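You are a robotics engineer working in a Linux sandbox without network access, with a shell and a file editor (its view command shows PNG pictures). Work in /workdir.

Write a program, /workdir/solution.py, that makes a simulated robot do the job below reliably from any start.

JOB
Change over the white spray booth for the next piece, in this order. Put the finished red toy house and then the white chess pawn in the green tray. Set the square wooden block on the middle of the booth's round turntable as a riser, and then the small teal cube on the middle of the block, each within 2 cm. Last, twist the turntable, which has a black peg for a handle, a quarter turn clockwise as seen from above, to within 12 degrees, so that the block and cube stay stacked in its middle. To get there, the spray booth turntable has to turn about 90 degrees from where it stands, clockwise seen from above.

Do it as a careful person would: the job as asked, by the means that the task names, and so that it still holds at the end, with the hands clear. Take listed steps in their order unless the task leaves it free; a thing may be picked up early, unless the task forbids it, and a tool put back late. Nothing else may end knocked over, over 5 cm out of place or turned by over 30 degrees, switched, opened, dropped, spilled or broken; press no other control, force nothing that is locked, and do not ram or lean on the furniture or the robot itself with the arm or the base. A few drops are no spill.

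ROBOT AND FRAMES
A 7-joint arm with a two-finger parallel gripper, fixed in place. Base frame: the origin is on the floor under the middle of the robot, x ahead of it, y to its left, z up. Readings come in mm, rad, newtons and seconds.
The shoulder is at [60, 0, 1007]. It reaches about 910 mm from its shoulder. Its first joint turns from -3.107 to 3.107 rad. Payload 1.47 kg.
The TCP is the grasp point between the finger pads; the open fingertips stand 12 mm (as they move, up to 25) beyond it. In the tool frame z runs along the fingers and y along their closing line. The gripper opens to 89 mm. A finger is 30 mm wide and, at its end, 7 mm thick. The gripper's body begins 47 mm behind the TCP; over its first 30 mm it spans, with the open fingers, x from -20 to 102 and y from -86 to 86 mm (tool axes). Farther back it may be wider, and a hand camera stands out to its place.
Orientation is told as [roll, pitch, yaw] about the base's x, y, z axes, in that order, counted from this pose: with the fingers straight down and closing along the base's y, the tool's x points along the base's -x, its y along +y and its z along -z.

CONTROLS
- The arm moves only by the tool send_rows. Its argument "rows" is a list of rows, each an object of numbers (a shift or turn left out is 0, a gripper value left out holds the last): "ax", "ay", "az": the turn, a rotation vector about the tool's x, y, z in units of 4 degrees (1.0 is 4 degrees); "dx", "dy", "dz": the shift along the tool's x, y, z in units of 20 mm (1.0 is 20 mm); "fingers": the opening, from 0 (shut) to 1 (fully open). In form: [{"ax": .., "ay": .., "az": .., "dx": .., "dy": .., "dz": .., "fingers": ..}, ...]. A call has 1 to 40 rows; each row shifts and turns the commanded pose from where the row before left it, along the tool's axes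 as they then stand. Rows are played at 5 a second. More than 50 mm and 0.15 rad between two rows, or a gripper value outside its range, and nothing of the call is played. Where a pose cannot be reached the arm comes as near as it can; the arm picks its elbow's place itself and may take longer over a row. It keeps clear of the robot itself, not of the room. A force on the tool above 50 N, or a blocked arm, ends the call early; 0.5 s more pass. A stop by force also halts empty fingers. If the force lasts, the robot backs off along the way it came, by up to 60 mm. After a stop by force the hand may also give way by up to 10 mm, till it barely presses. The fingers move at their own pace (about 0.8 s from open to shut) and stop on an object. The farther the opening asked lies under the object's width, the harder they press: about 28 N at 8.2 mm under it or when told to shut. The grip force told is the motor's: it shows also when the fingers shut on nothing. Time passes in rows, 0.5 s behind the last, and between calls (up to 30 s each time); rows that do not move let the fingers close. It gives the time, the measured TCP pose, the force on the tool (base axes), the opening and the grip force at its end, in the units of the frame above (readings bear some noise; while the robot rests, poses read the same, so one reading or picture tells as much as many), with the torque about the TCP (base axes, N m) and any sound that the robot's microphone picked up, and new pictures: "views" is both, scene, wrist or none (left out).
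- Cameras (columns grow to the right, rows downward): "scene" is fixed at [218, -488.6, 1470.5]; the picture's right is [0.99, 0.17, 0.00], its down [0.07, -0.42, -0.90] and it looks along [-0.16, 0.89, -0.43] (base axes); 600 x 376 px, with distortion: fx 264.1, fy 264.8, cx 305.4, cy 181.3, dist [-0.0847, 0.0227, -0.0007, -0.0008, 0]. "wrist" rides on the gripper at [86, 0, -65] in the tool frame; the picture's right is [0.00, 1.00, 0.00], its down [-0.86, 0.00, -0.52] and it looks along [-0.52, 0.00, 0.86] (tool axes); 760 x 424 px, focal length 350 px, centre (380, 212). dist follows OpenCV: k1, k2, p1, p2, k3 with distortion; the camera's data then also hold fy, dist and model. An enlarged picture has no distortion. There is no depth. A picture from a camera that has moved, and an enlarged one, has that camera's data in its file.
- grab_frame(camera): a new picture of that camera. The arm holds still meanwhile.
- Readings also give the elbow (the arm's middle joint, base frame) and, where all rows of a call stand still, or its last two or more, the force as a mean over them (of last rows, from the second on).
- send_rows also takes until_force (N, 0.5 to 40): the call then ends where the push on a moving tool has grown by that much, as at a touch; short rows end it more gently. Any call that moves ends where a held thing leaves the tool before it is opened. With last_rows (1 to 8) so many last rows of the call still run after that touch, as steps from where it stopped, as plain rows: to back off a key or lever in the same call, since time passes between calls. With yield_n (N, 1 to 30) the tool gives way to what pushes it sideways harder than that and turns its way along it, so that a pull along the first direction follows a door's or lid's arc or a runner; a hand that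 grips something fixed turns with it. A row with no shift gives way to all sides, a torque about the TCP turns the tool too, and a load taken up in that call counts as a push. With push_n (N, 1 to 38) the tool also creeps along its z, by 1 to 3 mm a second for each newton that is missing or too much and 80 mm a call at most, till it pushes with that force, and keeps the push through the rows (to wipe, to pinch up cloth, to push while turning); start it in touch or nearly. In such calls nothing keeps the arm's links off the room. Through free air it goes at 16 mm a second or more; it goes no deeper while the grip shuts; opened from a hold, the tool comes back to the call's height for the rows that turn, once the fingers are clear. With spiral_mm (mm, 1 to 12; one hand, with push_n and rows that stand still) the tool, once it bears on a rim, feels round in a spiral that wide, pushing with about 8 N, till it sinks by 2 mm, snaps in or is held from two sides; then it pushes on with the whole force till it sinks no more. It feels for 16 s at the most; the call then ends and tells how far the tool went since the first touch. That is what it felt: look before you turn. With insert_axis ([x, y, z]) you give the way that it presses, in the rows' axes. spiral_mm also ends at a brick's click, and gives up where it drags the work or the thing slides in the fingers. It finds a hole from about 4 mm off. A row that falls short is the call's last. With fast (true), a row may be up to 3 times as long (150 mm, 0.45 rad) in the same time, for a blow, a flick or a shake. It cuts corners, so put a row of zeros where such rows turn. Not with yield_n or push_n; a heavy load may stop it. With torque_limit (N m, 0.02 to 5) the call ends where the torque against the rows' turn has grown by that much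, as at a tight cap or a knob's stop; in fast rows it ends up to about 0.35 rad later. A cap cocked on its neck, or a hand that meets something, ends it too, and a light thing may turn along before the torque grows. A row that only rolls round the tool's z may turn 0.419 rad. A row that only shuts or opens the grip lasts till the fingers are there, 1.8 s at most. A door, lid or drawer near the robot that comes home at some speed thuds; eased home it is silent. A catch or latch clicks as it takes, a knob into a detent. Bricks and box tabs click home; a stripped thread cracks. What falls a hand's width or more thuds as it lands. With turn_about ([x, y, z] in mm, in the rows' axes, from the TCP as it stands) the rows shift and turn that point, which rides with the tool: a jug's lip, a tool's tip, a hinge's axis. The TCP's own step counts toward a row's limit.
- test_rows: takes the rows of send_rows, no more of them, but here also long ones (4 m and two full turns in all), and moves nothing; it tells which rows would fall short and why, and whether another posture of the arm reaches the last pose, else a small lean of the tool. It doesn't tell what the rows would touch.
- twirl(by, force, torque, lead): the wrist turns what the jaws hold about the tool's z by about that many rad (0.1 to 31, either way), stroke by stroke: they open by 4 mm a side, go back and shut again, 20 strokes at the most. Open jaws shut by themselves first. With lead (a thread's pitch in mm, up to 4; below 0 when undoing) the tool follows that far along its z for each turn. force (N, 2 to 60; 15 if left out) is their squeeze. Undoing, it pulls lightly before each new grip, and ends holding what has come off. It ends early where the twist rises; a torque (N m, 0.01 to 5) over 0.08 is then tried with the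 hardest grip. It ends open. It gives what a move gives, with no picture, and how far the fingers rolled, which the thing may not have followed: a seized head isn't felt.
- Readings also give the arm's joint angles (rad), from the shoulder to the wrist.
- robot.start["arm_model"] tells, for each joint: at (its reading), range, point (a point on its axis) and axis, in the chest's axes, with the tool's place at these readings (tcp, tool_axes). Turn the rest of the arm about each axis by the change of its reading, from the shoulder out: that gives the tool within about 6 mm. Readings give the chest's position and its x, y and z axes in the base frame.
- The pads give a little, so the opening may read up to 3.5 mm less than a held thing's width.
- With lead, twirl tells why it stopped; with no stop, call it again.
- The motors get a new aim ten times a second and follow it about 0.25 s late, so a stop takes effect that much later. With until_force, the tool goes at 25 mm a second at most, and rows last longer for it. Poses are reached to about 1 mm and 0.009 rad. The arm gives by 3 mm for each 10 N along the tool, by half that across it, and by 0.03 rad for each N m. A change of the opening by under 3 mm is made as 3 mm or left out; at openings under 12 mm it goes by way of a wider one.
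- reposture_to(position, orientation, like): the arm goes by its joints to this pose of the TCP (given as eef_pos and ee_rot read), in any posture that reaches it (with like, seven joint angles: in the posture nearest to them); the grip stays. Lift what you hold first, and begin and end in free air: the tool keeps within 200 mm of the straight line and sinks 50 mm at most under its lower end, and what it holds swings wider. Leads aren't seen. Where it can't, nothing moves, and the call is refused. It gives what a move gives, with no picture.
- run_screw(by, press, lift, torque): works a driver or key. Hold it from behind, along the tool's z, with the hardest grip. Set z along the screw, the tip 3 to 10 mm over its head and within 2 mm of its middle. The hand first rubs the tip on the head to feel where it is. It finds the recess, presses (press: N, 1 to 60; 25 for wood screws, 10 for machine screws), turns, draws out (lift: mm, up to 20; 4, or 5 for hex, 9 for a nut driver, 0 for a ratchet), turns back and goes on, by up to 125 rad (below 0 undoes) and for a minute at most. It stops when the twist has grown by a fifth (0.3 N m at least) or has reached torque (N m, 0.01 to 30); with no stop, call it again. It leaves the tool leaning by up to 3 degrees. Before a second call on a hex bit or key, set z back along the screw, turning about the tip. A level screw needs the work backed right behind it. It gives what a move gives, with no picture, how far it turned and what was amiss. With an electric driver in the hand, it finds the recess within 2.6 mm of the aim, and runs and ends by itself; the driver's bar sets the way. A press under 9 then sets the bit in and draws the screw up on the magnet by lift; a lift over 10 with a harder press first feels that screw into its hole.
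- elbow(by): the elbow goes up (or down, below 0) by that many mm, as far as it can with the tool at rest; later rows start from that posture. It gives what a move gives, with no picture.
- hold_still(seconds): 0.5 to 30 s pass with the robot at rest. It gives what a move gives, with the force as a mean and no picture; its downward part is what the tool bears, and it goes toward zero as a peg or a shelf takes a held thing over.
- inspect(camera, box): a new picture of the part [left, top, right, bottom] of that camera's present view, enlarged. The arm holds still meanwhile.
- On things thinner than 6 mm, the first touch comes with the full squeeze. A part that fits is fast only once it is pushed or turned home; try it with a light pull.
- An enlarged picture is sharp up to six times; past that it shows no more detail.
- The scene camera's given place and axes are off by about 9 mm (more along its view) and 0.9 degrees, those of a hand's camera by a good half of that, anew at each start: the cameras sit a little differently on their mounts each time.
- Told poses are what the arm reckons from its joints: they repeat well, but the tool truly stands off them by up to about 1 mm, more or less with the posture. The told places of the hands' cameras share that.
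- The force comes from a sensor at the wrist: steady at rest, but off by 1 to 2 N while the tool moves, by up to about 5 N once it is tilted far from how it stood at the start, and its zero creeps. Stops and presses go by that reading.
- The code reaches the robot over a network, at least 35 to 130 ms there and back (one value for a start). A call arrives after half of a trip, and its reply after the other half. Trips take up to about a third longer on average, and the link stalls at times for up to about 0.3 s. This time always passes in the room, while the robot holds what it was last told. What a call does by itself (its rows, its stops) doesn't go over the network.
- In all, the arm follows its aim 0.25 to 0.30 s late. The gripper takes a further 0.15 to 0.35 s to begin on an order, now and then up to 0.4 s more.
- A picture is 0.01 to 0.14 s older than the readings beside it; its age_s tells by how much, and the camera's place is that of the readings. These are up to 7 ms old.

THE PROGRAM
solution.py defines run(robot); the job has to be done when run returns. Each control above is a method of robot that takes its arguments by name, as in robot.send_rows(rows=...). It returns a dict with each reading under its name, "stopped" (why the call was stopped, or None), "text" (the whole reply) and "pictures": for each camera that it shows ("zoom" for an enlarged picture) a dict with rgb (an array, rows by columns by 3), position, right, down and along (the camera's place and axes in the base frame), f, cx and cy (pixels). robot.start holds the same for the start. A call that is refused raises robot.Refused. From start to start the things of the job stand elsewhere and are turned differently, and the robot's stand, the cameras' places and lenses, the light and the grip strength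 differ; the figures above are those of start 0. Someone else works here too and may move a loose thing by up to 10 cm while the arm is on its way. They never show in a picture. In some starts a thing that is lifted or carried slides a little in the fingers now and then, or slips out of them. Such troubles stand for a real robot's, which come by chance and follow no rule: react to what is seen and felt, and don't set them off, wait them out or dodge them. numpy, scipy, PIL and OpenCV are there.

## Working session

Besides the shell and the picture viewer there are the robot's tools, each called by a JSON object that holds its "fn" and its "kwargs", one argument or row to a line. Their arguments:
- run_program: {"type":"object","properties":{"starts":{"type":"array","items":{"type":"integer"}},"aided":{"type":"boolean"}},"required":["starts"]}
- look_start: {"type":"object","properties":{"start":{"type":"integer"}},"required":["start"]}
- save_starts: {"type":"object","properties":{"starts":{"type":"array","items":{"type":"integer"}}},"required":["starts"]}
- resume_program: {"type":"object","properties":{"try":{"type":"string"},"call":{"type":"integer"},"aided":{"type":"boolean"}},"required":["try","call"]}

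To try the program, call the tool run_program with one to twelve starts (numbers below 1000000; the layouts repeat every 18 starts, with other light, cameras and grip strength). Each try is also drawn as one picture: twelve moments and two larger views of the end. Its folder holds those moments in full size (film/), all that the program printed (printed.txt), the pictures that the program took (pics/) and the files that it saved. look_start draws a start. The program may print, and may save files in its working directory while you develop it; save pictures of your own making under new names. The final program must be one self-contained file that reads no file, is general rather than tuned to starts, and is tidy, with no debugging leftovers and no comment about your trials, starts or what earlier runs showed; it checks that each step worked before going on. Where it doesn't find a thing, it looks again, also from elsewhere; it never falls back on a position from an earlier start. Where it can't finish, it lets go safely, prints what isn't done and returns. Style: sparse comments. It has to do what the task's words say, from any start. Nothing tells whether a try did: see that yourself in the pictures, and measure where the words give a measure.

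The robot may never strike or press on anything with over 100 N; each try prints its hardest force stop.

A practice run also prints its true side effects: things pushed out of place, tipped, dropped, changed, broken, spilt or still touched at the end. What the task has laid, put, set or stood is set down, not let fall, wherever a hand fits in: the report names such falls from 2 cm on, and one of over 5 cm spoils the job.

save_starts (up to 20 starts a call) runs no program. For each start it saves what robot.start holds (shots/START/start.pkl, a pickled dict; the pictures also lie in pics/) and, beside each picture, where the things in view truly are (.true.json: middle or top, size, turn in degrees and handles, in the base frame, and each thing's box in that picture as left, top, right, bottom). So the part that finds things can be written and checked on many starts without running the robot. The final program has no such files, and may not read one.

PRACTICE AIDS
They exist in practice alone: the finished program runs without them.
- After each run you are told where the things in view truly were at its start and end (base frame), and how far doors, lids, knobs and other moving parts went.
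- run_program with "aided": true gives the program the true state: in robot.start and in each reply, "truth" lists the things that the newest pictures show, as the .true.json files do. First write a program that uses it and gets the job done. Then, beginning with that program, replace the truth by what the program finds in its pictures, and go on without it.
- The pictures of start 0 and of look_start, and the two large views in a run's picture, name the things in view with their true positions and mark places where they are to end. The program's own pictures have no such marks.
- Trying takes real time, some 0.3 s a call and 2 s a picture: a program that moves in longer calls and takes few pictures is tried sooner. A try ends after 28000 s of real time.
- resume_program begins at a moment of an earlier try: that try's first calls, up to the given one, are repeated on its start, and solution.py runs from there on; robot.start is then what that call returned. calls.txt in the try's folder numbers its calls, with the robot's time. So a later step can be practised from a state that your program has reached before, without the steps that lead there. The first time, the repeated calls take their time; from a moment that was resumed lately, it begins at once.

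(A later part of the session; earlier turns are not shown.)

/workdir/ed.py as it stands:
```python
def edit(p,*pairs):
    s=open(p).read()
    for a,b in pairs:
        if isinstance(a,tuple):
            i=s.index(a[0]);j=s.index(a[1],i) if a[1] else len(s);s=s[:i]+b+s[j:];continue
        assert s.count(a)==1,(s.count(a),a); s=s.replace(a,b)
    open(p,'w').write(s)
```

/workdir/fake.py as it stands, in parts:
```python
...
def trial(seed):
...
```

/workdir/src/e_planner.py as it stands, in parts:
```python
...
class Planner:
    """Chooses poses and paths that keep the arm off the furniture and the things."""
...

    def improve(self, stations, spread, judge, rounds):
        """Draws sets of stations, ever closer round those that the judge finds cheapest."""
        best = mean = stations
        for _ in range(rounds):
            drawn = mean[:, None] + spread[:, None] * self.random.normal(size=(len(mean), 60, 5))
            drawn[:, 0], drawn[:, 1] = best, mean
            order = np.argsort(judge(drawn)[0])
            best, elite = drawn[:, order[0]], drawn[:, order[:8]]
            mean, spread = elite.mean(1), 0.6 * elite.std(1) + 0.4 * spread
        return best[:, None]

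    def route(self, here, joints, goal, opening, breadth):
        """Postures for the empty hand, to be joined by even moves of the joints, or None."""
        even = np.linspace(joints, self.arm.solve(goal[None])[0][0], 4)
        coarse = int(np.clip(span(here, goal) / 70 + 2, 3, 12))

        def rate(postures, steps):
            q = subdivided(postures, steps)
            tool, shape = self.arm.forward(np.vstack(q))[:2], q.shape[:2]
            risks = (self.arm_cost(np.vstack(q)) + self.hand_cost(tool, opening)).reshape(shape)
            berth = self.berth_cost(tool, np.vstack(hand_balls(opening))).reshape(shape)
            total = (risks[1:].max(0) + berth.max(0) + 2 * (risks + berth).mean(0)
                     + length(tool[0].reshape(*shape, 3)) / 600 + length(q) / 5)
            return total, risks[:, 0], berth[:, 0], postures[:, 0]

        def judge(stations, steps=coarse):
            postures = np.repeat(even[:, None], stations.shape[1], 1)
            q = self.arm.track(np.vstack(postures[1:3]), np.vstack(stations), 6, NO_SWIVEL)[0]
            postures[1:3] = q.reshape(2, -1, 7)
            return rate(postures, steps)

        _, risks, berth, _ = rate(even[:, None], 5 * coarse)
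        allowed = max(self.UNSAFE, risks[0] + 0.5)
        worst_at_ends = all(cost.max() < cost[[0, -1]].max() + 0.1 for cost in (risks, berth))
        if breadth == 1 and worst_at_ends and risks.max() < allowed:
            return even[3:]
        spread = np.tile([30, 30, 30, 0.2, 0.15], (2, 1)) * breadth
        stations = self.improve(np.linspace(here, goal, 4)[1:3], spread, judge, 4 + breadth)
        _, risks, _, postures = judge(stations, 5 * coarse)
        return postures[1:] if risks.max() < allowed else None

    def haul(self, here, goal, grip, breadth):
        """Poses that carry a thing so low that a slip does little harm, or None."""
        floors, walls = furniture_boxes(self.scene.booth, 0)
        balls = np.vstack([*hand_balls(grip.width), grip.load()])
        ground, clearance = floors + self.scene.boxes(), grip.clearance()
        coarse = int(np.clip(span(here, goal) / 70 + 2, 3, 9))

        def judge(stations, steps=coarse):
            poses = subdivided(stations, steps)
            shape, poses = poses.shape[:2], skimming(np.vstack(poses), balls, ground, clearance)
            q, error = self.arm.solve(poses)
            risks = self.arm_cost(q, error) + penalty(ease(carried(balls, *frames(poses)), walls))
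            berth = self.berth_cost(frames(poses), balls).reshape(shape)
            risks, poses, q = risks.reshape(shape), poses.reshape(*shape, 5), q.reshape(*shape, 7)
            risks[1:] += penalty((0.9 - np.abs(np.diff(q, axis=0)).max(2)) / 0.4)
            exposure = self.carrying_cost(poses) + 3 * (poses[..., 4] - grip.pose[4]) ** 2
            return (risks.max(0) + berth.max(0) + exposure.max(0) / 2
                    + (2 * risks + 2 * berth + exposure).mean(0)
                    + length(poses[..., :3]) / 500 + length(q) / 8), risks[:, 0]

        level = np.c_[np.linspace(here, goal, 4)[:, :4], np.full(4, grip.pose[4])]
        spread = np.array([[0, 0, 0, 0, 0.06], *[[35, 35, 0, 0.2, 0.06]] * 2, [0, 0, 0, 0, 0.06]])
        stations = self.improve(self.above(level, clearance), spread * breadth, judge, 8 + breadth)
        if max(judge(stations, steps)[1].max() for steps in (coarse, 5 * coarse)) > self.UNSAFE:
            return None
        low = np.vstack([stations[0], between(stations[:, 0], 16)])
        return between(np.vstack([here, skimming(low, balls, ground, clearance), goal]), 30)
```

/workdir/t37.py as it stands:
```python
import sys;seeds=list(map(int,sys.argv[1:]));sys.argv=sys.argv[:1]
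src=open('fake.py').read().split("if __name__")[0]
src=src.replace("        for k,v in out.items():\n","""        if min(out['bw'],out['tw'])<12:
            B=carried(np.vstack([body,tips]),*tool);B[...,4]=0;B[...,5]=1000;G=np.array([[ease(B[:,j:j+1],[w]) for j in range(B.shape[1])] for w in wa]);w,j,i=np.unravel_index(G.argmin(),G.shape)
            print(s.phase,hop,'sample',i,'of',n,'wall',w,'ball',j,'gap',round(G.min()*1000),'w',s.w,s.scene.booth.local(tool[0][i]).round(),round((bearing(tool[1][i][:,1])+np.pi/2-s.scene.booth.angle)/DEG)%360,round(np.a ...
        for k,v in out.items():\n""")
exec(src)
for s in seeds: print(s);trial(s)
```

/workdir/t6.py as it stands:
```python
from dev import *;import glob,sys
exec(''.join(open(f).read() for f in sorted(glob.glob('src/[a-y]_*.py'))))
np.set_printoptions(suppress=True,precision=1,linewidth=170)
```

```bash
cd /workdir && export OMP_NUM_THREADS=1 OPENBLAS_NUM_THREADS=1; sed -i "s/<12:/<14:/" t37.py; python3 t37.py 9 10 14 18 20 24 27
```

```text
9
take block True sample 56 of 80 wall 0 ball 3 gap 7 w 88.9 [-190.  334. 1012.] 323 35
take block True sample 29 of 80 wall 0 ball 3 gap 7 w 88.9 [-220.  269. 1005.] 337 31
10
after house False sample 6 of 7 wall 0 ball 3 gap 13 w 32 [-196.  251.  993.] 334 47
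after house False sample 2 of 7 wall 0 ball 3 gap 13 w 32 [-198.  256.  989.] 334 47
take pawn True sample 79 of 80 wall 0 ball 33 gap 12 w 88.9 [-150.  348. 1017.] 345 56
take pawn True sample 1 of 80 wall 0 ball 33 gap 12 w 88.9 [-153.  348. 1015.] 346 55
14
survey True sample 0 of 80 wall 3 ball 12 gap 9 w 88.9 [-229.  141. 1209.] 135 0
18
survey True sample 0 of 80 wall 3 ball 10 gap 9 w 88.9 [-222.  252. 1197.] 135 0
20
take block True sample 0 of 80 wall 0 ball 12 gap 7 w 88.9 [ -60.  367. 1009.] 350 55
24
after pawn False sample 3 of 7 wall 5 ball 33 gap 10 w 20 [-196. -234.  953.] 299 55
after pawn False sample 3 of 7 wall 5 ball 33 gap 10 w 20 [-196. -234.  976.] 299 54
after pawn False sample 0 of 7 wall 5 ball 33 gap 11 w 20 [-196. -234.  988.] 299 53
27
after house False sample 6 of 7 wall 0 ball 3 gap 11 w 40 [-193.  237.  977.] 1 44
after house False sample 6 of 7 wall 0 ball 3 gap 5 w 40 [-196.  252.  977.] 0 44
after house False sample 3 of 7 wall 0 ball 3 gap 4 w 40 [-198.  260.  977.] 0 44
after house False sample 0 of 7 wall 0 ball 3 gap 5 w 40 [-200.  267.  977.] 0 44
after house False sample 0 of 7 wall 0 ball 3 gap 9 w 40 [-204.  283.  977.] 0 44
after house False sample 6 of 7 wall 0 ball 3 gap 8 w 40 [-196.  305.  977.] 357 43
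after house False sample 6 of 7 wall 0 ball 3 gap 5 w 40 [-185.  311.  991.] 355 43
after house False sample 2 of 7 wall 0 ball 3 gap 5 w 40 [-182.  314.  996.] 354 43
after house False sample 0 of 7 wall 0 ball 3 gap 6 w 40 [-175.  318. 1006.] 353 43
after house False sample 0 of 7 wall 0 ball 3 gap 12 w 40 [-164.  325. 1010.] 351 42
```

```bash
cd /workdir && cat > t38.py <<'EOF'
import sys;seeds=list(map(int,sys.argv[1:]));sys.argv=sys.argv[:1]
exec(open('fake.py').read().split("if __name__")[0])
imp=Planner.improve
def improve(self,stations,spread,judge,rounds):
    r=imp(self,stations,spread,judge,rounds);c=judge(r,40)[0][0]
    out=[c];x=r
    for k in (1,2,1):
        x=imp(self,x[:,0],spread*k,judge,rounds);out.append(judge(x,40)[0][0])
    alt=[judge(imp(self,stations,spread*k,judge,rounds+k-1),40)[0][0] for k in (2,3)]
    if c-min(out+alt)>.5: print('  ',len(stations),'restarts',np.round(out,2).tolist(),'wide',np.round(alt,2).tolist(),'coarse',round(judge(r)[0][0],2))
    return r
Planner.improve=improve
for s in seeds: print(s,flush=True);trial(s)
EOF
export OMP_NUM_THREADS=1 OPENBLAS_NUM_THREADS=1; (python3 t38.py 9 10 27 7 > o1.txt & python3 t38.py 15 5 22 1 > o2.txt; wait); cat o1.txt o2.txt
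```

```text
9
   4 restarts [8.02, 4.72, 4.61, 4.55] wide [4.62, 4.59] coarse 7.13
   2 restarts [6.37, 1.8, 1.8, 1.78] wide [1.81, 1.84] coarse 6.14
   2 restarts [3.0, 1.87, 1.87, 1.83] wide [1.86, 1.86] coarse 2.99
10
   4 restarts [7.58, 4.72, 4.72, 4.72] wide [4.76, 4.8] coarse 7.32
   2 restarts [43.57, 2.77, 2.23, 2.15] wide [2.0, 1.99] coarse 42.49
   4 restarts [6.56, 4.9, 4.84, 4.74] wide [4.82, 4.7] coarse 6.28
27
   4 restarts [5.9, 4.94, 4.88, 4.77] wide [4.85, 4.84] coarse 5.66
   2 restarts [3.72, 1.83, 1.82, 1.79] wide [1.89, 1.83] coarse 3.63
7
15
   4 restarts [5.42, 4.97, 4.93, 4.83] wide [5.02, 4.95] coarse 5.3
   2 restarts [5.36, 2.25, 2.2, 2.16] wide [2.24, 2.2] coarse 5.35
5
   4 restarts [4.52, 3.64, 3.64, 3.63] wide [3.68, 3.66] coarse 4.57
22
   4 restarts [5.21, 4.46, 4.43, 4.44] wide [4.91, 4.5] coarse 5.18
1
```

```bash
cd /workdir && python3 - <<'EOF'
from ed import edit
edit('src/e_planner.py',
 (("    def improve(","    def route("),'''    def improve(self, stations, spread, judge, rounds):
        """Draws sets of stations, ever closer round those that the judge finds cheapest."""
        best = stations[:, None]
        for scatter in (2 * spread[:, None], spread[:, None]):
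            mean = best
            for _ in range(rounds):
                drawn = mean + scatter * self.random.normal(size=(len(mean), 60, 5))
                drawn[:, :1], drawn[:, 1:2] = best, mean
                elite = drawn[:, np.argsort(judge(drawn)[0])[:8]]
                best, mean = elite[:, :1], elite.mean(1, keepdims=True)
                scatter = 0.6 * elite.std(1, keepdims=True) + 0.4 * scatter
        return best

'''),
 ("judge, 8 + breadth)","judge, 6 + breadth)"))
EOF
export OMP_NUM_THREADS=1 OPENBLAS_NUM_THREADS=1; time timeout 570 python3 f3.py $(seq 0 53) | cut -c1-200
```

```text
14 ok tw 35@>block/hop bw 9@survey/hop aw 17@>peg/rows ht 33@>pawn/hop  gap 17@take peg q6 0.22@after peg q2 -0.65 R 304 err 0 rows 401 hops 24 ref 0 shun 0 11s | ho h45t40 0.1 | pa h-14t25 0.0 | bl h
18 ok tw 24@survey/hop bw 9@survey/hop aw 16@survey/hop ht 20@>house/hop tray[-31. 410.] gap 23@take peg q6 0.19@take house q2 -1.07 R 217 err 0 rows 434 hops 24 ref 0 shun 0 11s | ho h-9t35 0.3 | pa 
20 ok tw 30@>block/hop bw 7@>block/hop aw 17@>peg/rows ht 20@>cube/hop tray[-68. 389.] gap 17@take peg q6 0.26@after peg q2 -0.40 R 413 err 0 rows 437 hops 18 ref 0 shun 0 11s | ho h-22t40 0.2 | pa h-
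24 ok tw 10@+pawn/rows bw 15@+pawn/rows aw 23@>peg/rows ht 25@+block/hop pawn[-191. -244.] gap 23@take peg q6 0.20@after peg q2 -0.54 R 325 err 0 rows 427 hops 22 ref 0 shun 0 11s | ho h52t40 0.2 | pa
28 ok tw 48@>block/hop bw 9@survey/hop aw 11@survey/hop ht 19@>house/hop cube[-223.   36.] gap 23@take peg q6 0.22@after peg q2 -0.99 R 271 err 0 rows 430 hops 26 ref 0 shun 0 10s | ho h-19t35 0.1 | p
47 FAIL no room to take the house tw 92@survey/hop bw 54@survey/hop aw 63@>house/hop ht 99@survey/hop house[ 12. -63.] gap 63@take house q6 0.44@survey q2 -0.83 R 339 err 0 rows 0 hops 17 ref 0 shun 0
tw bw aw ht hops rows
[[ 10.    7.   11.   13.   15.    0. ]
 [ 24.9  15.   17.   16.3  17.3 410.5]
 [ 43.5  36.5  19.   24.   21.  428.5]
 [ 54.   48.   23.   35.   26.7 441.4]]
real	5m6.438s
user	9m52.335s
sys	0m6.630s
```

```bash
cd /workdir && awk 'length>100' src/*.py; cat mk.sh; wc -l src/*.py; ls; diff <(cat src_v6/*.py) <(cat src/*.py)
```

```text
#!/bin/bash
cd /workdir; cat src/[a-y]_*.py > solution.py
case "$1" in final) ;; cheat) sed 's/__CHEAT__/True/' z_dev.py >> solution.py;; *) sed 's/__CHEAT__/False/' z_dev.py >> solution.py;; esac
python3 -m py_compile solution.py
   82 src/a_geom.py
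  195 src/b_view.py
  220 src/c_match.py
  198 src/d_plan.py
  315 src/e_planner.py
  513 src/f_job.py
 1523 total
__pycache__
a.png
a1.png
b.png
cast.npy
dev.py
ed.py
ev.pkl
ev.py
ex1.py
ex2.py
f2.out
f2.py
f3.py
fake.py
final_v1.py
final_v2.py
final_v3.py
final_v4.py
jumps.py
kin.py
m_scene0.png
m_scene1.png
m_scene2.png
m_wrist0.png
m_wrist1.png
m_wrist2.png
mk.sh
mont.py
o1.txt
o2.txt
pics
routes.pkl
runs
sh.py
shifts.pkl
shots
solution.py
src
src_v1
src_v2
src_v3
src_v4
src_v5
src_v6
start0
t1.py
t10.py
t11.py
t12.py
t13.py
t14.py
t15.py
t16.py
t2.py
t20.py
t21.py
t22.py
t23.py
t24.py
t25.py
t26.py
t27.npy
t27.py
t28.py
t29.py
t3.py
t30.py
t31.py
t32.py
t33.py
t34.py
t35.py
t36.py
t37.py
t38.py
t4.py
t5.py
t6.py
t7.py
t8.py
t9.py
tab.py
tset.pkl
tset.py
z_dev.py
816a817,822
>     def berth_cost(self, tool, balls):
>         """A moving hand gives the booth's walls more room than one that works in place."""
>         balls = np.c_[balls[:, :4], np.tile([0, 55], (len(balls), 1))]
>         walls = furniture_boxes(self.scene.booth, self.scene.doubt)[1]
>         return 4 * (1 - ease(carried(balls, *tool), walls)) ** 2
> 
838,839c844,845
<         hand.append(self.hand_cost(frames(hover), opening, load, None, without))
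<         cost = np.max(hand, 0)
---
>         hand.append(self.hand_cost(frames(hover), OPEN, load, None, without))
>         cost = np.max(hand, 0) + self.berth_cost(frames(hover), np.vstack(hand_balls(OPEN))) / 4
937,944c943,952
<         best = mean = stations
<         for _ in range(rounds):
<             drawn = mean[:, None] + spread[:, None] * self.random.normal(size=(len(mean), 60, 5))
<             drawn[:, 0], drawn[:, 1] = best, mean
<             order = np.argsort(judge(drawn)[0])
<             best, elite = drawn[:, order[0]], drawn[:, order[:8]]
<             mean, spread = elite.mean(1), 0.6 * elite.std(1) + 0.4 * spread
<         return best[:, None]
---
>         best = stations[:, None]
>         for scatter in (2 * spread[:, None], spread[:, None]):
>             mean = best
>             for _ in range(rounds):
>                 drawn = mean + scatter * self.random.normal(size=(len(mean), 60, 5))
>                 drawn[:, :1], drawn[:, 1:2] = best, mean
>                 elite = drawn[:, np.argsort(judge(drawn)[0])[:8]]
>                 best, mean = elite[:, :1], elite.mean(1, keepdims=True)
>                 scatter = 0.6 * elite.std(1, keepdims=True) + 0.4 * scatter
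>         return best
949c957
<         steps = int(np.clip(span(here, goal) / 70 + 2, 3, 12))
---
>         coarse = int(np.clip(span(here, goal) / 70 + 2, 3, 12))
951c959
<         def rate(postures):
---
>         def rate(postures, steps):
953,957c961,966
<             tool = self.arm.forward(np.vstack(q))[:2]
<             risks = self.arm_cost(np.vstack(q)) + self.hand_cost(tool, opening)
<             risks, places = risks.reshape(q.shape[:2]), tool[0].reshape(*q.shape[:2], 3)
<             total = risks[1:].max(0) + 2 * risks.mean(0) + length(places) / 600 + length(q) / 5
<             return total, risks[:, 0], postures[:, 0]
---
>             tool, shape = self.arm.forward(np.vstack(q))[:2], q.shape[:2]
>             risks = (self.arm_cost(np.vstack(q)) + self.hand_cost(tool, opening)).reshape(shape)
>             berth = self.berth_cost(tool, np.vstack(hand_balls(opening))).reshape(shape)
>             total = (risks[1:].max(0) + berth.max(0) + 2 * (risks + berth).mean(0)
>                      + length(tool[0].reshape(*shape, 3)) / 600 + length(q) / 5)
>             return total, risks[:, 0], berth[:, 0], postures[:, 0]
959c968
<         def judge(stations):
---
>         def judge(stations, steps=coarse):
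963c972
<             return rate(postures)
---
>             return rate(postures, steps)
965c974
<         risks = rate(even[:, None])[1]
---
>         _, risks, berth, _ = rate(even[:, None], 5 * coarse)
967c976,977
<         if breadth == 1 and risks.max() < min(allowed, max(risks[0], risks[-1]) + 0.1):
---
>         worst_at_ends = all(cost.max() < cost[[0, -1]].max() + 0.1 for cost in (risks, berth))
>         if breadth == 1 and worst_at_ends and risks.max() < allowed:
971c981
<         _, risks, postures = judge(stations)
---
>         _, risks, _, postures = judge(stations, 5 * coarse)
978a989
>         coarse = int(np.clip(span(here, goal) / 70 + 2, 3, 9))
980,981c991,992
<         def judge(stations):
<             poses = subdivided(stations, int(np.clip(span(here, goal) / 70 + 2, 3, 9)))
---
>         def judge(stations, steps=coarse):
>             poses = subdivided(stations, steps)
984a996
>             berth = self.berth_cost(frames(poses), balls).reshape(shape)
988c1000,1001
<             return (risks.max(0) + 2 * risks.mean(0) + exposure.mean(0) + exposure.max(0) / 2
---
>             return (risks.max(0) + berth.max(0) + exposure.max(0) / 2
>                     + (2 * risks + 2 * berth + exposure).mean(0)
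993,994c1006,1007
<         stations = self.improve(self.above(level, clearance), spread * breadth, judge, 8 + breadth)
<         if judge(stations)[1].max() > self.UNSAFE:
---
>         stations = self.improve(self.above(level, clearance), spread * breadth, judge, 6 + breadth)
>         if max(judge(stations, steps)[1].max() for steps in (coarse, 5 * coarse)) > self.UNSAFE:
```

```bash
cd /workdir && ./mk.sh final && cp solution.py final_v5.py && cp -r src src_v7 && wc -l solution.py && grep -n "open(\|pickle\|truth\|imwrite\|np.save" solution.py; cat solution.py | sed -n 1,520p
```

```text
1523 solution.py
"""Spray booth changeover: clear the turntable, stack block and cube on it, turn it."""
import itertools
from contextlib import suppress
from dataclasses import dataclass

import cv2
import numpy as np
from scipy.spatial.transform import Rotation

UP = np.array([0.0, 0.0, 1.0])
DEG = np.pi / 180
FINGERS_DOWN = np.diag([-1.0, 1.0, -1.0])
OPEN = 88.9

# Sizes of the furniture in mm. The booth frame has its origin under the turntable's
# middle, u into the booth and v to the left.
BENCH_Z, BOOTH_Z, TABLE_Z, TRAY_FLOOR = 900.0, 906.0, 930.0, 3.0
BENCH_U, BENCH_V = -315.0, 480.0
BOOTH_U, BOOTH_V, BACK_U, HEADER_Z = -150.0, 280.0, 180.0, 1290.0
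TABLE_R, PEG_ORBIT = 110.0, 90.0


class Failed(Exception):
    pass


def wrap(angle, period=2 * np.pi):
    return (angle + period / 2) % period - period / 2


def unit(v):
    return v / np.maximum(np.linalg.norm(v, axis=-1, keepdims=True), 1e-9)


def spin(angle):
    c, s = np.cos(angle), np.sin(angle)
    return np.array([[c, -s, 0], [s, c, 0], [0, 0, 1]])


def bearing(v):
    return float(np.arctan2(v[1], v[0]))


def tool_axes(heading, tilt):
    """Fingers leaning by tilt toward heading, closing level, with the camera uppermost."""
    ch, sh, ct, st = np.cos(heading), np.sin(heading), np.cos(tilt), np.sin(tilt)
    return np.stack([np.stack([ct * ch, ct * sh, st], -1),
                     np.stack([sh, -ch, 0 * sh], -1),
                     np.stack([st * ch, st * sh, -ct], -1)], -1)


def fingertip(opening):
    """How far the fingertips stand beyond the TCP: they swing on 55 mm links."""
    return np.sqrt(55.0 ** 2 - (np.asarray(opening) / 2 - 9) ** 2) - 30


def cuboid(xs, ys, zs):
    return np.array(list(itertools.product(xs, ys, zs)), float)


def lathe(*rings, sides=16):
    a = np.arange(sides) * 2 * np.pi / sides
    return np.vstack([np.c_[r * np.cos(a), r * np.sin(a), np.full(sides, z)] for r, z in rings])


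def rounded_rectangle(length, width, radius, z):
    a = np.linspace(0, np.pi / 2, 4)
    corner = np.c_[length / 2 - radius * (1 - np.cos(a)), width / 2 - radius * (1 - np.sin(a))]
    return np.vstack([cuboid((-x, x), (-y, y), [z]) for x, y in corner])


@dataclass(frozen=True)
class Booth:
    x: float
    y: float
    angle: float

    def base(self, u, v, z):
        return np.stack(np.broadcast_arrays(u, v, z), -1) @ spin(self.angle).T + [self.x, self.y, 0]

    def local(self, p):
        return (np.asarray(p) - [self.x, self.y, 0]) @ spin(self.angle)


# ---------------------------------------------------------------- seeing

VIVID = ("red", "teal", "green")
WOOD = np.array([0.14, -0.26])  # the bench's log ratios of red and blue to green in white light


def finger_parts(opening):
    tip, parts = fingertip(opening), []
    for side in (-1, 1):
        for width, inner, outer, end in ((14, 0, 2, 1), (15, 1.6, 7, 0), (15, 1.6, 8.3, 14)):
            ys = side * (opening / 2 + np.array([inner, outer]))
            parts.append(cuboid((-width, width), ys, (tip - 45, tip - end)))
    return parts


def knuckle_parts(opening):
    tip, half = fingertip(opening), opening / 2
    return [np.vstack([cuboid((-16, 16), (side * half, side * (half + 20)), [tip - 32]),
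                       cuboid((-16, 16), (0, side * (half + 50)), [tip - 68])]) for side in (-1, 1)]


def ramp(x, low, high):
    return np.clip((x - low) / (high - low), 0, 1)


def lookup(image, px):
    """Bilinear samples of an image at pixel positions of any shape."""
    flat = px.reshape(-1, 2).astype(np.float32)
    count = len(flat)
    flat = np.vstack([flat, np.zeros((-count % 512, 2), np.float32)]).reshape(-1, 512, 2)
    out = cv2.remap(image, flat, None, cv2.INTER_LINEAR)
    return out.reshape(-1, *image.shape[2:])[:count].reshape(px.shape[:-1] + image.shape[2:])


class View:
    """A picture with its camera, and the colour and edge maps made from it."""

    def __init__(self, picture, shift=0.0, cast=(0.0, 0.0)):
        rgb = np.ascontiguousarray(picture["rgb"])
        self.f, self.centre = picture["f"], np.array([picture["cx"], picture["cy"]]) - 0.5
        if picture.get("dist") is not None:
            k = np.array([[self.f, 0, self.centre[0]], [0, self.f, self.centre[1]], [0, 0, 1]])
            given = k.copy()
            given[1, 1] = picture.get("fy", self.f)
            rgb = cv2.undistort(rgb, given, np.array(picture["dist"], float), None, k)
        self.axes = np.array([picture["right"], picture["down"], picture["along"]], float)
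        self.position = np.array(picture["position"], float) + shift
        gains = np.exp(-np.float32([cast[0], 0, cast[1]]))
        self.rgb = cv2.GaussianBlur(rgb * gains, (0, 0), 0.8)
        self.log = np.log(self.rgb + 6)
        self.light = self.rgb.mean(2)
        self.red = self.log[..., 0] - self.log[..., 1]
        self.blue = self.log[..., 2] - self.log[..., 1]
        self.clear = np.zeros(rgb.shape[:2], np.float32)
        self.clear[4:-4, 4:-4] = 1
        self.cache = {}

    def project(self, points):
        q = (points - self.position) @ self.axes.T
        return self.centre + self.f * q[..., :2] / np.maximum(q[..., 2:], 1.0)

    def sees(self, points):
        return lookup(self.clear, self.project(points)) > 0.99

    def hide(self, parts, border):
        for part in parts:
            hull = cv2.convexHull(self.project(part).round().astype(np.int32))
            cv2.fillConvexPoly(self.clear, hull, 0)
            cv2.polylines(self.clear, [hull], True, 0, 2 * border + 1)

    def colour(self, name):
        """How well each pixel agrees with a named colour, from 0 to 1."""
        if name not in self.cache:
            red, blue, light = self.red, self.blue, self.light
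            if name == "red":
                m = ramp(red, 0.4, 0.7) * ramp(blue, -0.55, -0.4)
            elif name == "teal":
                m = ramp(-red, 0.15, 0.45) * ramp(blue, -0.2, -0.08) * ramp(-blue, -0.33, -0.23)
            elif name == "green":
                m = ramp(-red, 0.08, 0.25) * ramp(-blue, 0.06, 0.18)
            elif name == "wood":
                m = ramp(red - blue, 0.08, 0.2) * ramp(red, -0.1, -0.02) * ramp(-red, -0.6, -0.45)
                m = np.maximum(m, self.colour("teal"))  # the cube may stand on the block
            elif name == "white":
                m = (ramp(blue - red, -0.32, -0.18) * ramp(-np.abs(red), -0.3, -0.15)
                     * ramp(light, 25, 55))
            elif name == "black":
                around = cv2.dilate(cv2.GaussianBlur(light, (0, 0), 3), np.ones((45, 45)))
                m = ramp((around + 6) / (light + 6), 1.3, 1.8) * ramp(-light, -130, -90)
                m = m * ramp(-red, -0.7, -0.4)
            else:
                m = np.ones_like(light)
            self.cache[name] = m.astype(np.float32)
        return self.cache[name]

    def gradient(self, name):
        """Image gradient (d/dx and d/dy of three channels) that outlines a named colour."""
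        key = "gradient", name in VIVID and name
        if key not in self.cache:
            r, g, b = np.moveaxis(self.rgb, 2, 0)
            if name in VIVID:
                lead = {"red": r - g, "teal": b - r, "green": g - (r + b) / 2}[name]
                lead = np.maximum(lead, 0)
                image = 0.5 * lead / (cv2.dilate(lead, np.ones((7, 7))) + 12)
                image = np.dstack([image, 0.6 * np.log(self.light + 15), 0 * image])
            else:
                image = np.dstack([np.log(self.light + 15), self.red * 0.7, self.blue * 0.7])
            image = image.astype(np.float32)
            self.cache[key] = [cv2.Sobel(image, -1, *d, scale=1 / 8) for d in ((1, 0), (0, 1))]
        return self.cache[key]

    def edge(self, name, px, normals):
        """Strength of edges across the normals, less that of edges along them."""
        gx, gy = (lookup(g, px) for g in self.gradient(name))
        nx, ny = normals[..., :1], normals[..., 1:]
        across = np.linalg.norm(gx * nx + gy * ny, axis=-1)
        along = np.linalg.norm(gx * ny - gy * nx, axis=-1)
        return np.maximum(across - 0.7 * along, 0)

    def edge_maps(self, name):
        """For eight directions, whether there is an edge near each pixel, from 0 to 1."""
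        key = "edges", name in VIVID and name
        if key not in self.cache:
            grid = np.mgrid[:self.clear.shape[0], :self.clear.shape[1]][::-1].transpose(1, 2, 0)
            maps = [ramp(self.edge(name, grid, np.float32(spin(angle)[:2, 0])), 0.008, 0.035)
                    for angle in np.arange(8) * np.pi / 8]
            maps = np.stack([cv2.dilate(m, np.ones((4, 4))) for m in maps])
            self.cache[key] = np.where(self.clear > 0, maps, 0.35)
        return self.cache[key]


def colour_cast(view):
    """The cast that best explains the bright pixels as wooden bench and white booth."""
    bright = view.light > 0.55 * np.percentile(view.light, 95)
    colours = np.c_[view.red[bright], view.blue[bright]][::40]
    casts = cuboid(*[np.arange(-0.3, 0.301, 0.015)] * 2, [0])[:, :2]
    wood, white = (np.exp(-np.sum((casts[:, None] + own - colours) ** 2, 2) / 0.05 ** 2).mean(1)
                   for own in (WOOD, 0))
    return casts[np.argmax(wood * (white + 0.01))]


def bench_map(views, cell, half):
    """Plan of the bench: wood, white or other in three channels, zero where unseen."""
    grid = (np.mgrid[-half:half + 1, -half:half + 1][::-1] * cell).transpose(1, 2, 0)
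    points = np.dstack([grid, np.full(grid.shape[:2], (BENCH_Z + BOOTH_Z) / 2)])
    labels = np.zeros(grid.shape[:2] + (3,), np.float32)
    for view in views:
        warm = (view.red - view.blue > 0.2) & (view.red < 0.4) & (view.red > -0.05)
        if not (warm & (view.clear > 0)).any():
            continue
        level = np.percentile(view.light[warm & (view.clear > 0)], 80)
        wood = warm & (view.light > 0.5 * level)
        white = (np.abs(view.red - view.blue) < 0.2) & (view.light > 0.75 * level)
        image = np.dstack([wood, white, ~wood & ~white]) * view.clear[..., None]
        labels += lookup(image.astype(np.float32), view.project(points))
    return labels / np.maximum(labels.sum(2, keepdims=True), 1)


def find_booth(views):
    """The booth's pose, from the straight edge where its white floor meets the wooden bench."""
    cell, half = 3.0, 380
    labels = bench_map(views, cell, half)
    wood, white = (cv2.dilate((labels[..., k] > 0.5).astype(np.uint8), np.ones((5, 5)))
                   for k in (0, 1))
    lines = cv2.HoughLines(wood & white, 2, DEG, 70)
    if lines is None:
        return None
    points = (np.argwhere(wood & white)[:, ::-1] - half) * cell
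    u, v = np.mgrid[-435:-80:10, -800:801:10]
    model = np.zeros(u.shape + (3,))
    model[u < BENCH_U - 25] = -0.5, -0.5, 0
    model[(u > BENCH_U) & (u < BOOTH_U)] = 0.5, -1, -0.5
    best = (0.0, None)
    for rho, theta in lines[:40, 0]:
        normal = np.array([np.cos(theta), np.sin(theta)])
        offset = (rho - half * normal.sum()) * cell
        for tolerance in (10, 8, 7):
            near = points[np.abs(points @ normal - offset) < tolerance]
            normal = np.linalg.eigh(np.cov(near.T))[1][:, 0]
            normal *= np.sign(normal @ near.mean(0))
            offset = normal @ near.mean(0)
        side = np.array([-normal[1], normal[0]])
        origin = (offset - BOOTH_U) * normal + np.median(near @ side) * side
        guess = Booth(*origin, bearing(normal))
        seen = lookup(labels, guess.base(u, v, 0)[..., :2] / cell + half)
        before, behind = (seen[np.abs(u[:, 0] - BOOTH_U - d) < 6].mean(0) for d in (-15, 12))
        evidence = before[:, 0] * behind[:, 1] - behind[:, 0]
        windows = np.convolve(evidence, np.ones(int(BOOTH_V / 5) + 1), "same")
        score = windows.max() * np.sum(model * seen) if windows.max() > 12 else 0
        if score > best[0]:
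            middle = v[0, windows > windows.max() - 1].mean()
            best = score, Booth(*guess.base(0, middle, 0)[:2], guess.angle)
    return best[1]


class Rest:
    """A kind of thing in one of the attitudes in which it can lie on a level top."""

    def __init__(self, parts, period, grips=(), roll=0.0, pitch=0.0):
        turn = Rotation.from_euler("xy", [roll, pitch], degrees=True).as_matrix()
        points = np.vstack(parts) @ turn.T
        low, high = points.min(0), points.max(0)
        origin = np.r_[(low + high)[:2] / 2, low[2]]
        self.parts = [part @ turn.T - origin for part in parts]
        self.size, self.period = high - low, period * DEG
        self.grips = [(bearing(turn @ axis), width, turn @ point - origin, cost)
                      for axis, width, point, cost in grips if abs((turn @ axis)[2]) < 0.2]


@dataclass(frozen=True)
class Kind:
    name: str
    colour: str
    rests: tuple
    flat_top: bool = False


def make_kinds():
    """Shapes are lists of convex parts; a grip is (closing axis, width, point, cost)."""
    x, y, z = np.eye(3)
    gable = [(-20, 0), (20, 0), (20, 26), (0, 44), (-20, 26)]
    house = [np.array([[a, b, c] for a, c in gable for b in (-16, 16)], float),
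             cuboid((6.5, 13.5), (-3.5, 3.5), (30, 44))]
    walls = [(y, 32, 18 * z, 0), (x, 40, 15 * z, 0), (z, 44, 22 * z, 1.5)]
    pawn = [lathe((15, 0), (15, 5), (9, 10)), lathe((9, 10), (5.5, 30)),
            lathe((5.5, 30), (10, 33), (5, 35)), lathe((5, 35), (8, 41), (8, 46), (1, 51))]
    block = [cuboid((-30, 30), (-30, 30), (-15, 15))]
    sides = [(x, 60, 0 * z, 0), (y, 60, 0 * z, 0)]
    cube = [cuboid((-12.5, 12.5), (-12.5, 12.5), (-12.5, 12.5))]
    tray = np.vstack([rounded_rectangle(187, 118, 18, 0), rounded_rectangle(199, 130, 18, 34)])
    table = lathe((TABLE_R - 1.2, 0), (TABLE_R - 1.2, 10), sides=48)
    return (
        Kind("house", "red", (Rest(house, 360, walls), Rest(house, 360, walls, pitch=90),
                              Rest(house, 360, walls, pitch=-90), Rest(house, 360, walls, roll=90),
                              Rest(house, 360, walls, pitch=-138))),
        Kind("pawn", "white", (
            Rest(pawn, 0, [(y, 20, 34 * z, 0)]),
            Rest(pawn, 360, [(y, 30, 4 * z, 0), (y, 20, 32 * z, 0.3)], pitch=99))),
        Kind("block", "wood", (Rest(block, 90, sides), Rest(block, 180, sides, pitch=90)), True),
        Kind("cube", "teal", (Rest(cube, 90, [(x, 25, 0 * z, 0), (y, 25, 0 * z, 0)]),)),
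        Kind("tray", "green", (Rest([tray], 180),)),
        Kind("peg", "black", (Rest([lathe((8, 0), (8, 30))], 0, [(y, 17, 23 * z, 0)]),), True),
        Kind("turntable", "any", (Rest([table], 0),), True))


HOUSE, PAWN, BLOCK, CUBE, TRAY, PEG, TABLE = make_kinds()


@dataclass
class Thing:
    kind: Kind
    rest: Rest
    position: np.ndarray
    yaw: float = 0.0
    score: float = 0.0
    share: float = 1.0

    def merit(self):
        return self.score * min(1, self.share + 0.25) + 0.08 * (self.rest is self.kind.rests[0])

    def parts(self):
        return [part @ spin(self.yaw).T + self.position for part in self.rest.parts]

    def middle(self):
        return self.position + UP * self.rest.size[2] / 2

    def top(self):
        return self.position[2] + self.rest.size[2]

    def local(self, points):
        return (points - self.position) @ spin(self.yaw)

    def covers(self, points, inset=0.0):
        return np.all(np.abs(self.local(points)[..., :2]) < self.rest.size[:2] / 2 - inset, -1)


def outline(view, parts, count, flat_top=False):
    """Points on the outline of convex parts, their normals in the picture, and inner points."""
    if flat_top:
        parts = [parts[0], parts[0][parts[0][:, 2] > parts[0][:, 2].max() - 0.1]]
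    hulls = []
    for part in parts:
        px = view.project(part)
        order = cv2.convexHull(px.astype(np.float32), returnPoints=False)[:, 0]
        step = np.roll(px[order], -1, 0) - px[order]
        hulls.append((part[order], px[order], unit(step[:, ::-1] * [1, -1]), np.hypot(*step.T)))
    spacing = sum(hull[3].sum() for hull in hulls) / (count * len(hulls) ** 0.5)
    points, normals, inner = [], [], []
    for k, (corners, _, normal, length) in enumerate(hulls):
        ends = np.cumsum(length)
        at = np.arange(min(spacing, ends[-1]) / 2, ends[-1], spacing)
        side = np.searchsorted(ends, at)
        share = ((ends[side] - at) / length[side])[:, None]
        p = share * corners[side] + (1 - share) * corners[(side + 1) % len(corners)]
        keep = np.ones(len(p), bool)
        for j, (_, px, other, _) in enumerate(hulls):
            if j != k and not (flat_top and k == 0):
                depth = np.max(np.sum((view.project(p)[:, None] - px) * other, 2), 1)
                keep &= depth < -0.5 if flat_top else depth > 0.2 * np.sign(k - j)
        points.append(p[keep])
        normals.append(normal[side[keep]])
        middle = corners.mean(0)
        inner += [middle + 0.78 * (p[::2] - middle), middle + 0.4 * (p[1::4] - middle)]
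    return np.vstack(points), np.vstack(normals), np.vstack(inner)


def edge_step(view, colour, points, normals, motions, reach):
    """The amounts of the given motions that bring outline points onto the nearest edges."""
    px = view.project(points)
    offsets = np.linspace(-reach, reach, 4 * reach + 1)
    probes = px[:, None] + offsets[:, None] * normals[:, None]
    strength = view.edge(colour, probes, normals[:, None]) * (lookup(view.clear, probes) > 0.99)
    peak = np.argmax(strength * np.exp(-0.7 * (offsets / reach) ** 2), 1)
    near = (np.abs(offsets - offsets[peak, None]) < 1.6) * strength ** 3 + 1e-15
    miss = near @ offsets / near.sum(1)
    weight = ramp(strength[np.arange(len(px)), peak], 0.006, 0.04) * view.sees(points)
    slopes = np.stack([np.sum((view.project(points + m) - px) * normals, 1) for m in motions], 1)
    step = np.zeros(len(motions))
    for tolerance in (reach, reach / 2, 1.0):
        w = weight / (1 + ((miss - slopes @ step) / tolerance) ** 2)
        step = np.linalg.solve(slopes.T * w @ slopes + 0.3 * np.eye(len(step)), slopes.T * w @ miss)
    return step


def match_score(view, kind, parts):
    """From 0 to 1: sharp edges with the right colour within; and the outline's share in view."""
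    points, normals, inner = outline(view, parts, 120, kind.flat_top)
    seen, filled = view.sees(points), view.sees(inner)
    if seen.mean() < 0.45 or not filled.any():
        return 0.0, 0.0
    probes = view.project(points)[:, None] + np.array([-1, 0, 1, -4, 4])[:, None] * normals[:, None]
    strength = view.edge(kind.colour, probes, normals[:, None])
    sharp = ramp(strength[:, :3].max(1) - strength[:, 3:].mean(1), 0.004, 0.025)
    fill = lookup(view.colour(kind.colour), view.project(inner[filled])).mean()
    return float(sharp[seen].mean() * ramp(fill, 0.2, 0.85)), float(seen.mean())


def refine(view, guess, reaches=(6, 4, 2, 2)):
    kind, thing = guess.kind, Thing(guess.kind, guess.rest, guess.position.copy(), guess.yaw)
    radius = np.linalg.norm(thing.rest.size[:2]) / 2
    # The turntable's wide rim shows any error in the camera's distance: fit its height as well.
    shifts = np.diag([1, 1, kind is TABLE])
    for reach in reaches:
        points, normals, _ = outline(view, thing.parts(), 120, kind.flat_top)
        turning = np.cross(UP, points - thing.position) / radius * (thing.rest.period > 0)
        step = edge_step(view, kind.colour, points, normals, [*shifts, turning], reach)
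        thing.position += step[:3]
        thing.yaw += step[3] / radius
    thing.score, thing.share = match_score(view, kind, thing.parts())
    thing.position[2] = guess.position[2]
    return thing


def search(view, kind, rests, support, spots):
    """The best matches of a kind among candidate places, whose heights come from support."""
    edges = view.edge_maps(kind.colour)
    colour = np.where(view.clear > 0, view.colour(kind.colour), 0.55)
    limit = np.array(view.clear.shape[::-1]) - 1

    def pixels(points, places):
        return np.clip(view.project(places[:, None] + points).round(), 0, limit).astype(int).T

    spots = np.c_[spots[:, :2], support(kind, spots)]
    spots = spots[np.isfinite(spots[:, 2])]
    found = []
    for rest in rests:
        height = np.vstack(rest.parts)[:, 2].mean()
        core = lathe((0.2 * rest.size.min(), height), sides=5)
        places = spots[view.sees(spots + UP * height)]
        if not len(places):
            continue
        x, y = pixels(core, places)
        places = places[colour[y, x].mean(0) > 0.45]
        cells = np.unique(np.floor(places / [60, 60, 15]), axis=0, return_inverse=True)[1].ravel()
        turn = 6.0 / np.linalg.norm(rest.size[:2])
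        for cell in np.unique(cells):
            group, best = places[cells == cell], Thing(kind, rest, None, score=-1)
            middle = group.mean(0)
            for yaw in np.arange(0, max(rest.period, turn), turn):
                parts = Thing(kind, rest, middle, yaw).parts()
                points, normals, inner = outline(view, parts, 40, kind.flat_top)
                bins = np.round(np.arctan2(*normals.T[::-1]) * 8 / np.pi).astype(int) % 8
                x, y = pixels(points - middle, group)
                score = edges[bins[:, None], y, x].mean(0)
                x, y = pixels(inner[::2] - middle, group)
                score *= ramp(colour[y, x].mean(0), 0.2, 0.85)
                if score.max() > best.score:
                    best = Thing(kind, rest, group[score.argmax()], yaw, score.max())
            found.append(best)
    found.sort(key=lambda thing: -thing.score)
    return sorted((refine(view, thing) for thing in found[:8]), key=Thing.merit, reverse=True)


def camera_shift(view, position, axes, opening):
    """How far the hand's camera sits from its told place, judged by the fingertips it sees."""
    def tips(offset):
        parts = [(part - offset) @ axes.T + position for part in finger_parts(opening)]
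        points, normals, _ = outline(view, parts, 500)
        keep = ((points - position) @ axes + offset)[:, 2] > fingertip(opening) - 24
        return points[keep], normals[keep]

    def contrast(points, normals, gap):
        px, level = view.project(points), view.log[..., 1].copy()
        return ramp(lookup(level, px + gap * normals) - lookup(level, px - gap * normals), 0, 0.5)

    points, normals = tips(0)
    offsets = cuboid(*[np.arange(-14, 14.1, 2)] * 3)
    offset = offsets[contrast(points - (offsets @ axes.T)[:, None], normals, 5).mean(1).argmax()]
    for reach in (8, 5, 3, 2):
        offset = offset - edge_step(view, "any", *tips(offset), axes.T, reach)
    points, normals = tips(offset)
    seen = view.sees(points)
    return offset, float(contrast(points, normals, 2) @ seen / max(seen.sum(), 1))


# ---------------------------------------------------------------- planning
# A pose is (x, y, z, heading, tilt) of the TCP. Bodies are balls: (x, y, z, radius, least gap,
# wanted gap). Obstacles are upright boxes: (x, y, yaw, half x, half y, rounding, bottom, top).

STAND_MAST = (-120, 170, 0, 30, 30, 30, 0, 1700)
HOVER, RELEASE = 62.0, 14.0
NO_SWIVEL = (1, 1, 0, 1, 1, 1, 1)


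class ArmModel:
    def __init__(self, start):
        model = start["arm_model"]
        chest, origin = np.array(start["chest axes"]), np.array(start["chest position"])
        self.at, self.range = np.array(model["at"]), np.array(model["range"])
        self.points = np.array(model["point"]) @ chest + origin
        self.axes = unit(np.array(model["axis"]) @ chest)
        self.tcp = np.array(model["tcp"]) @ chest + origin
        self.tool = (np.array(model["tool_axes"]) @ chest).T
        self.cross = np.cross(np.eye(3), self.axes[:, None])
        self.shoulder = self.points[1]
```

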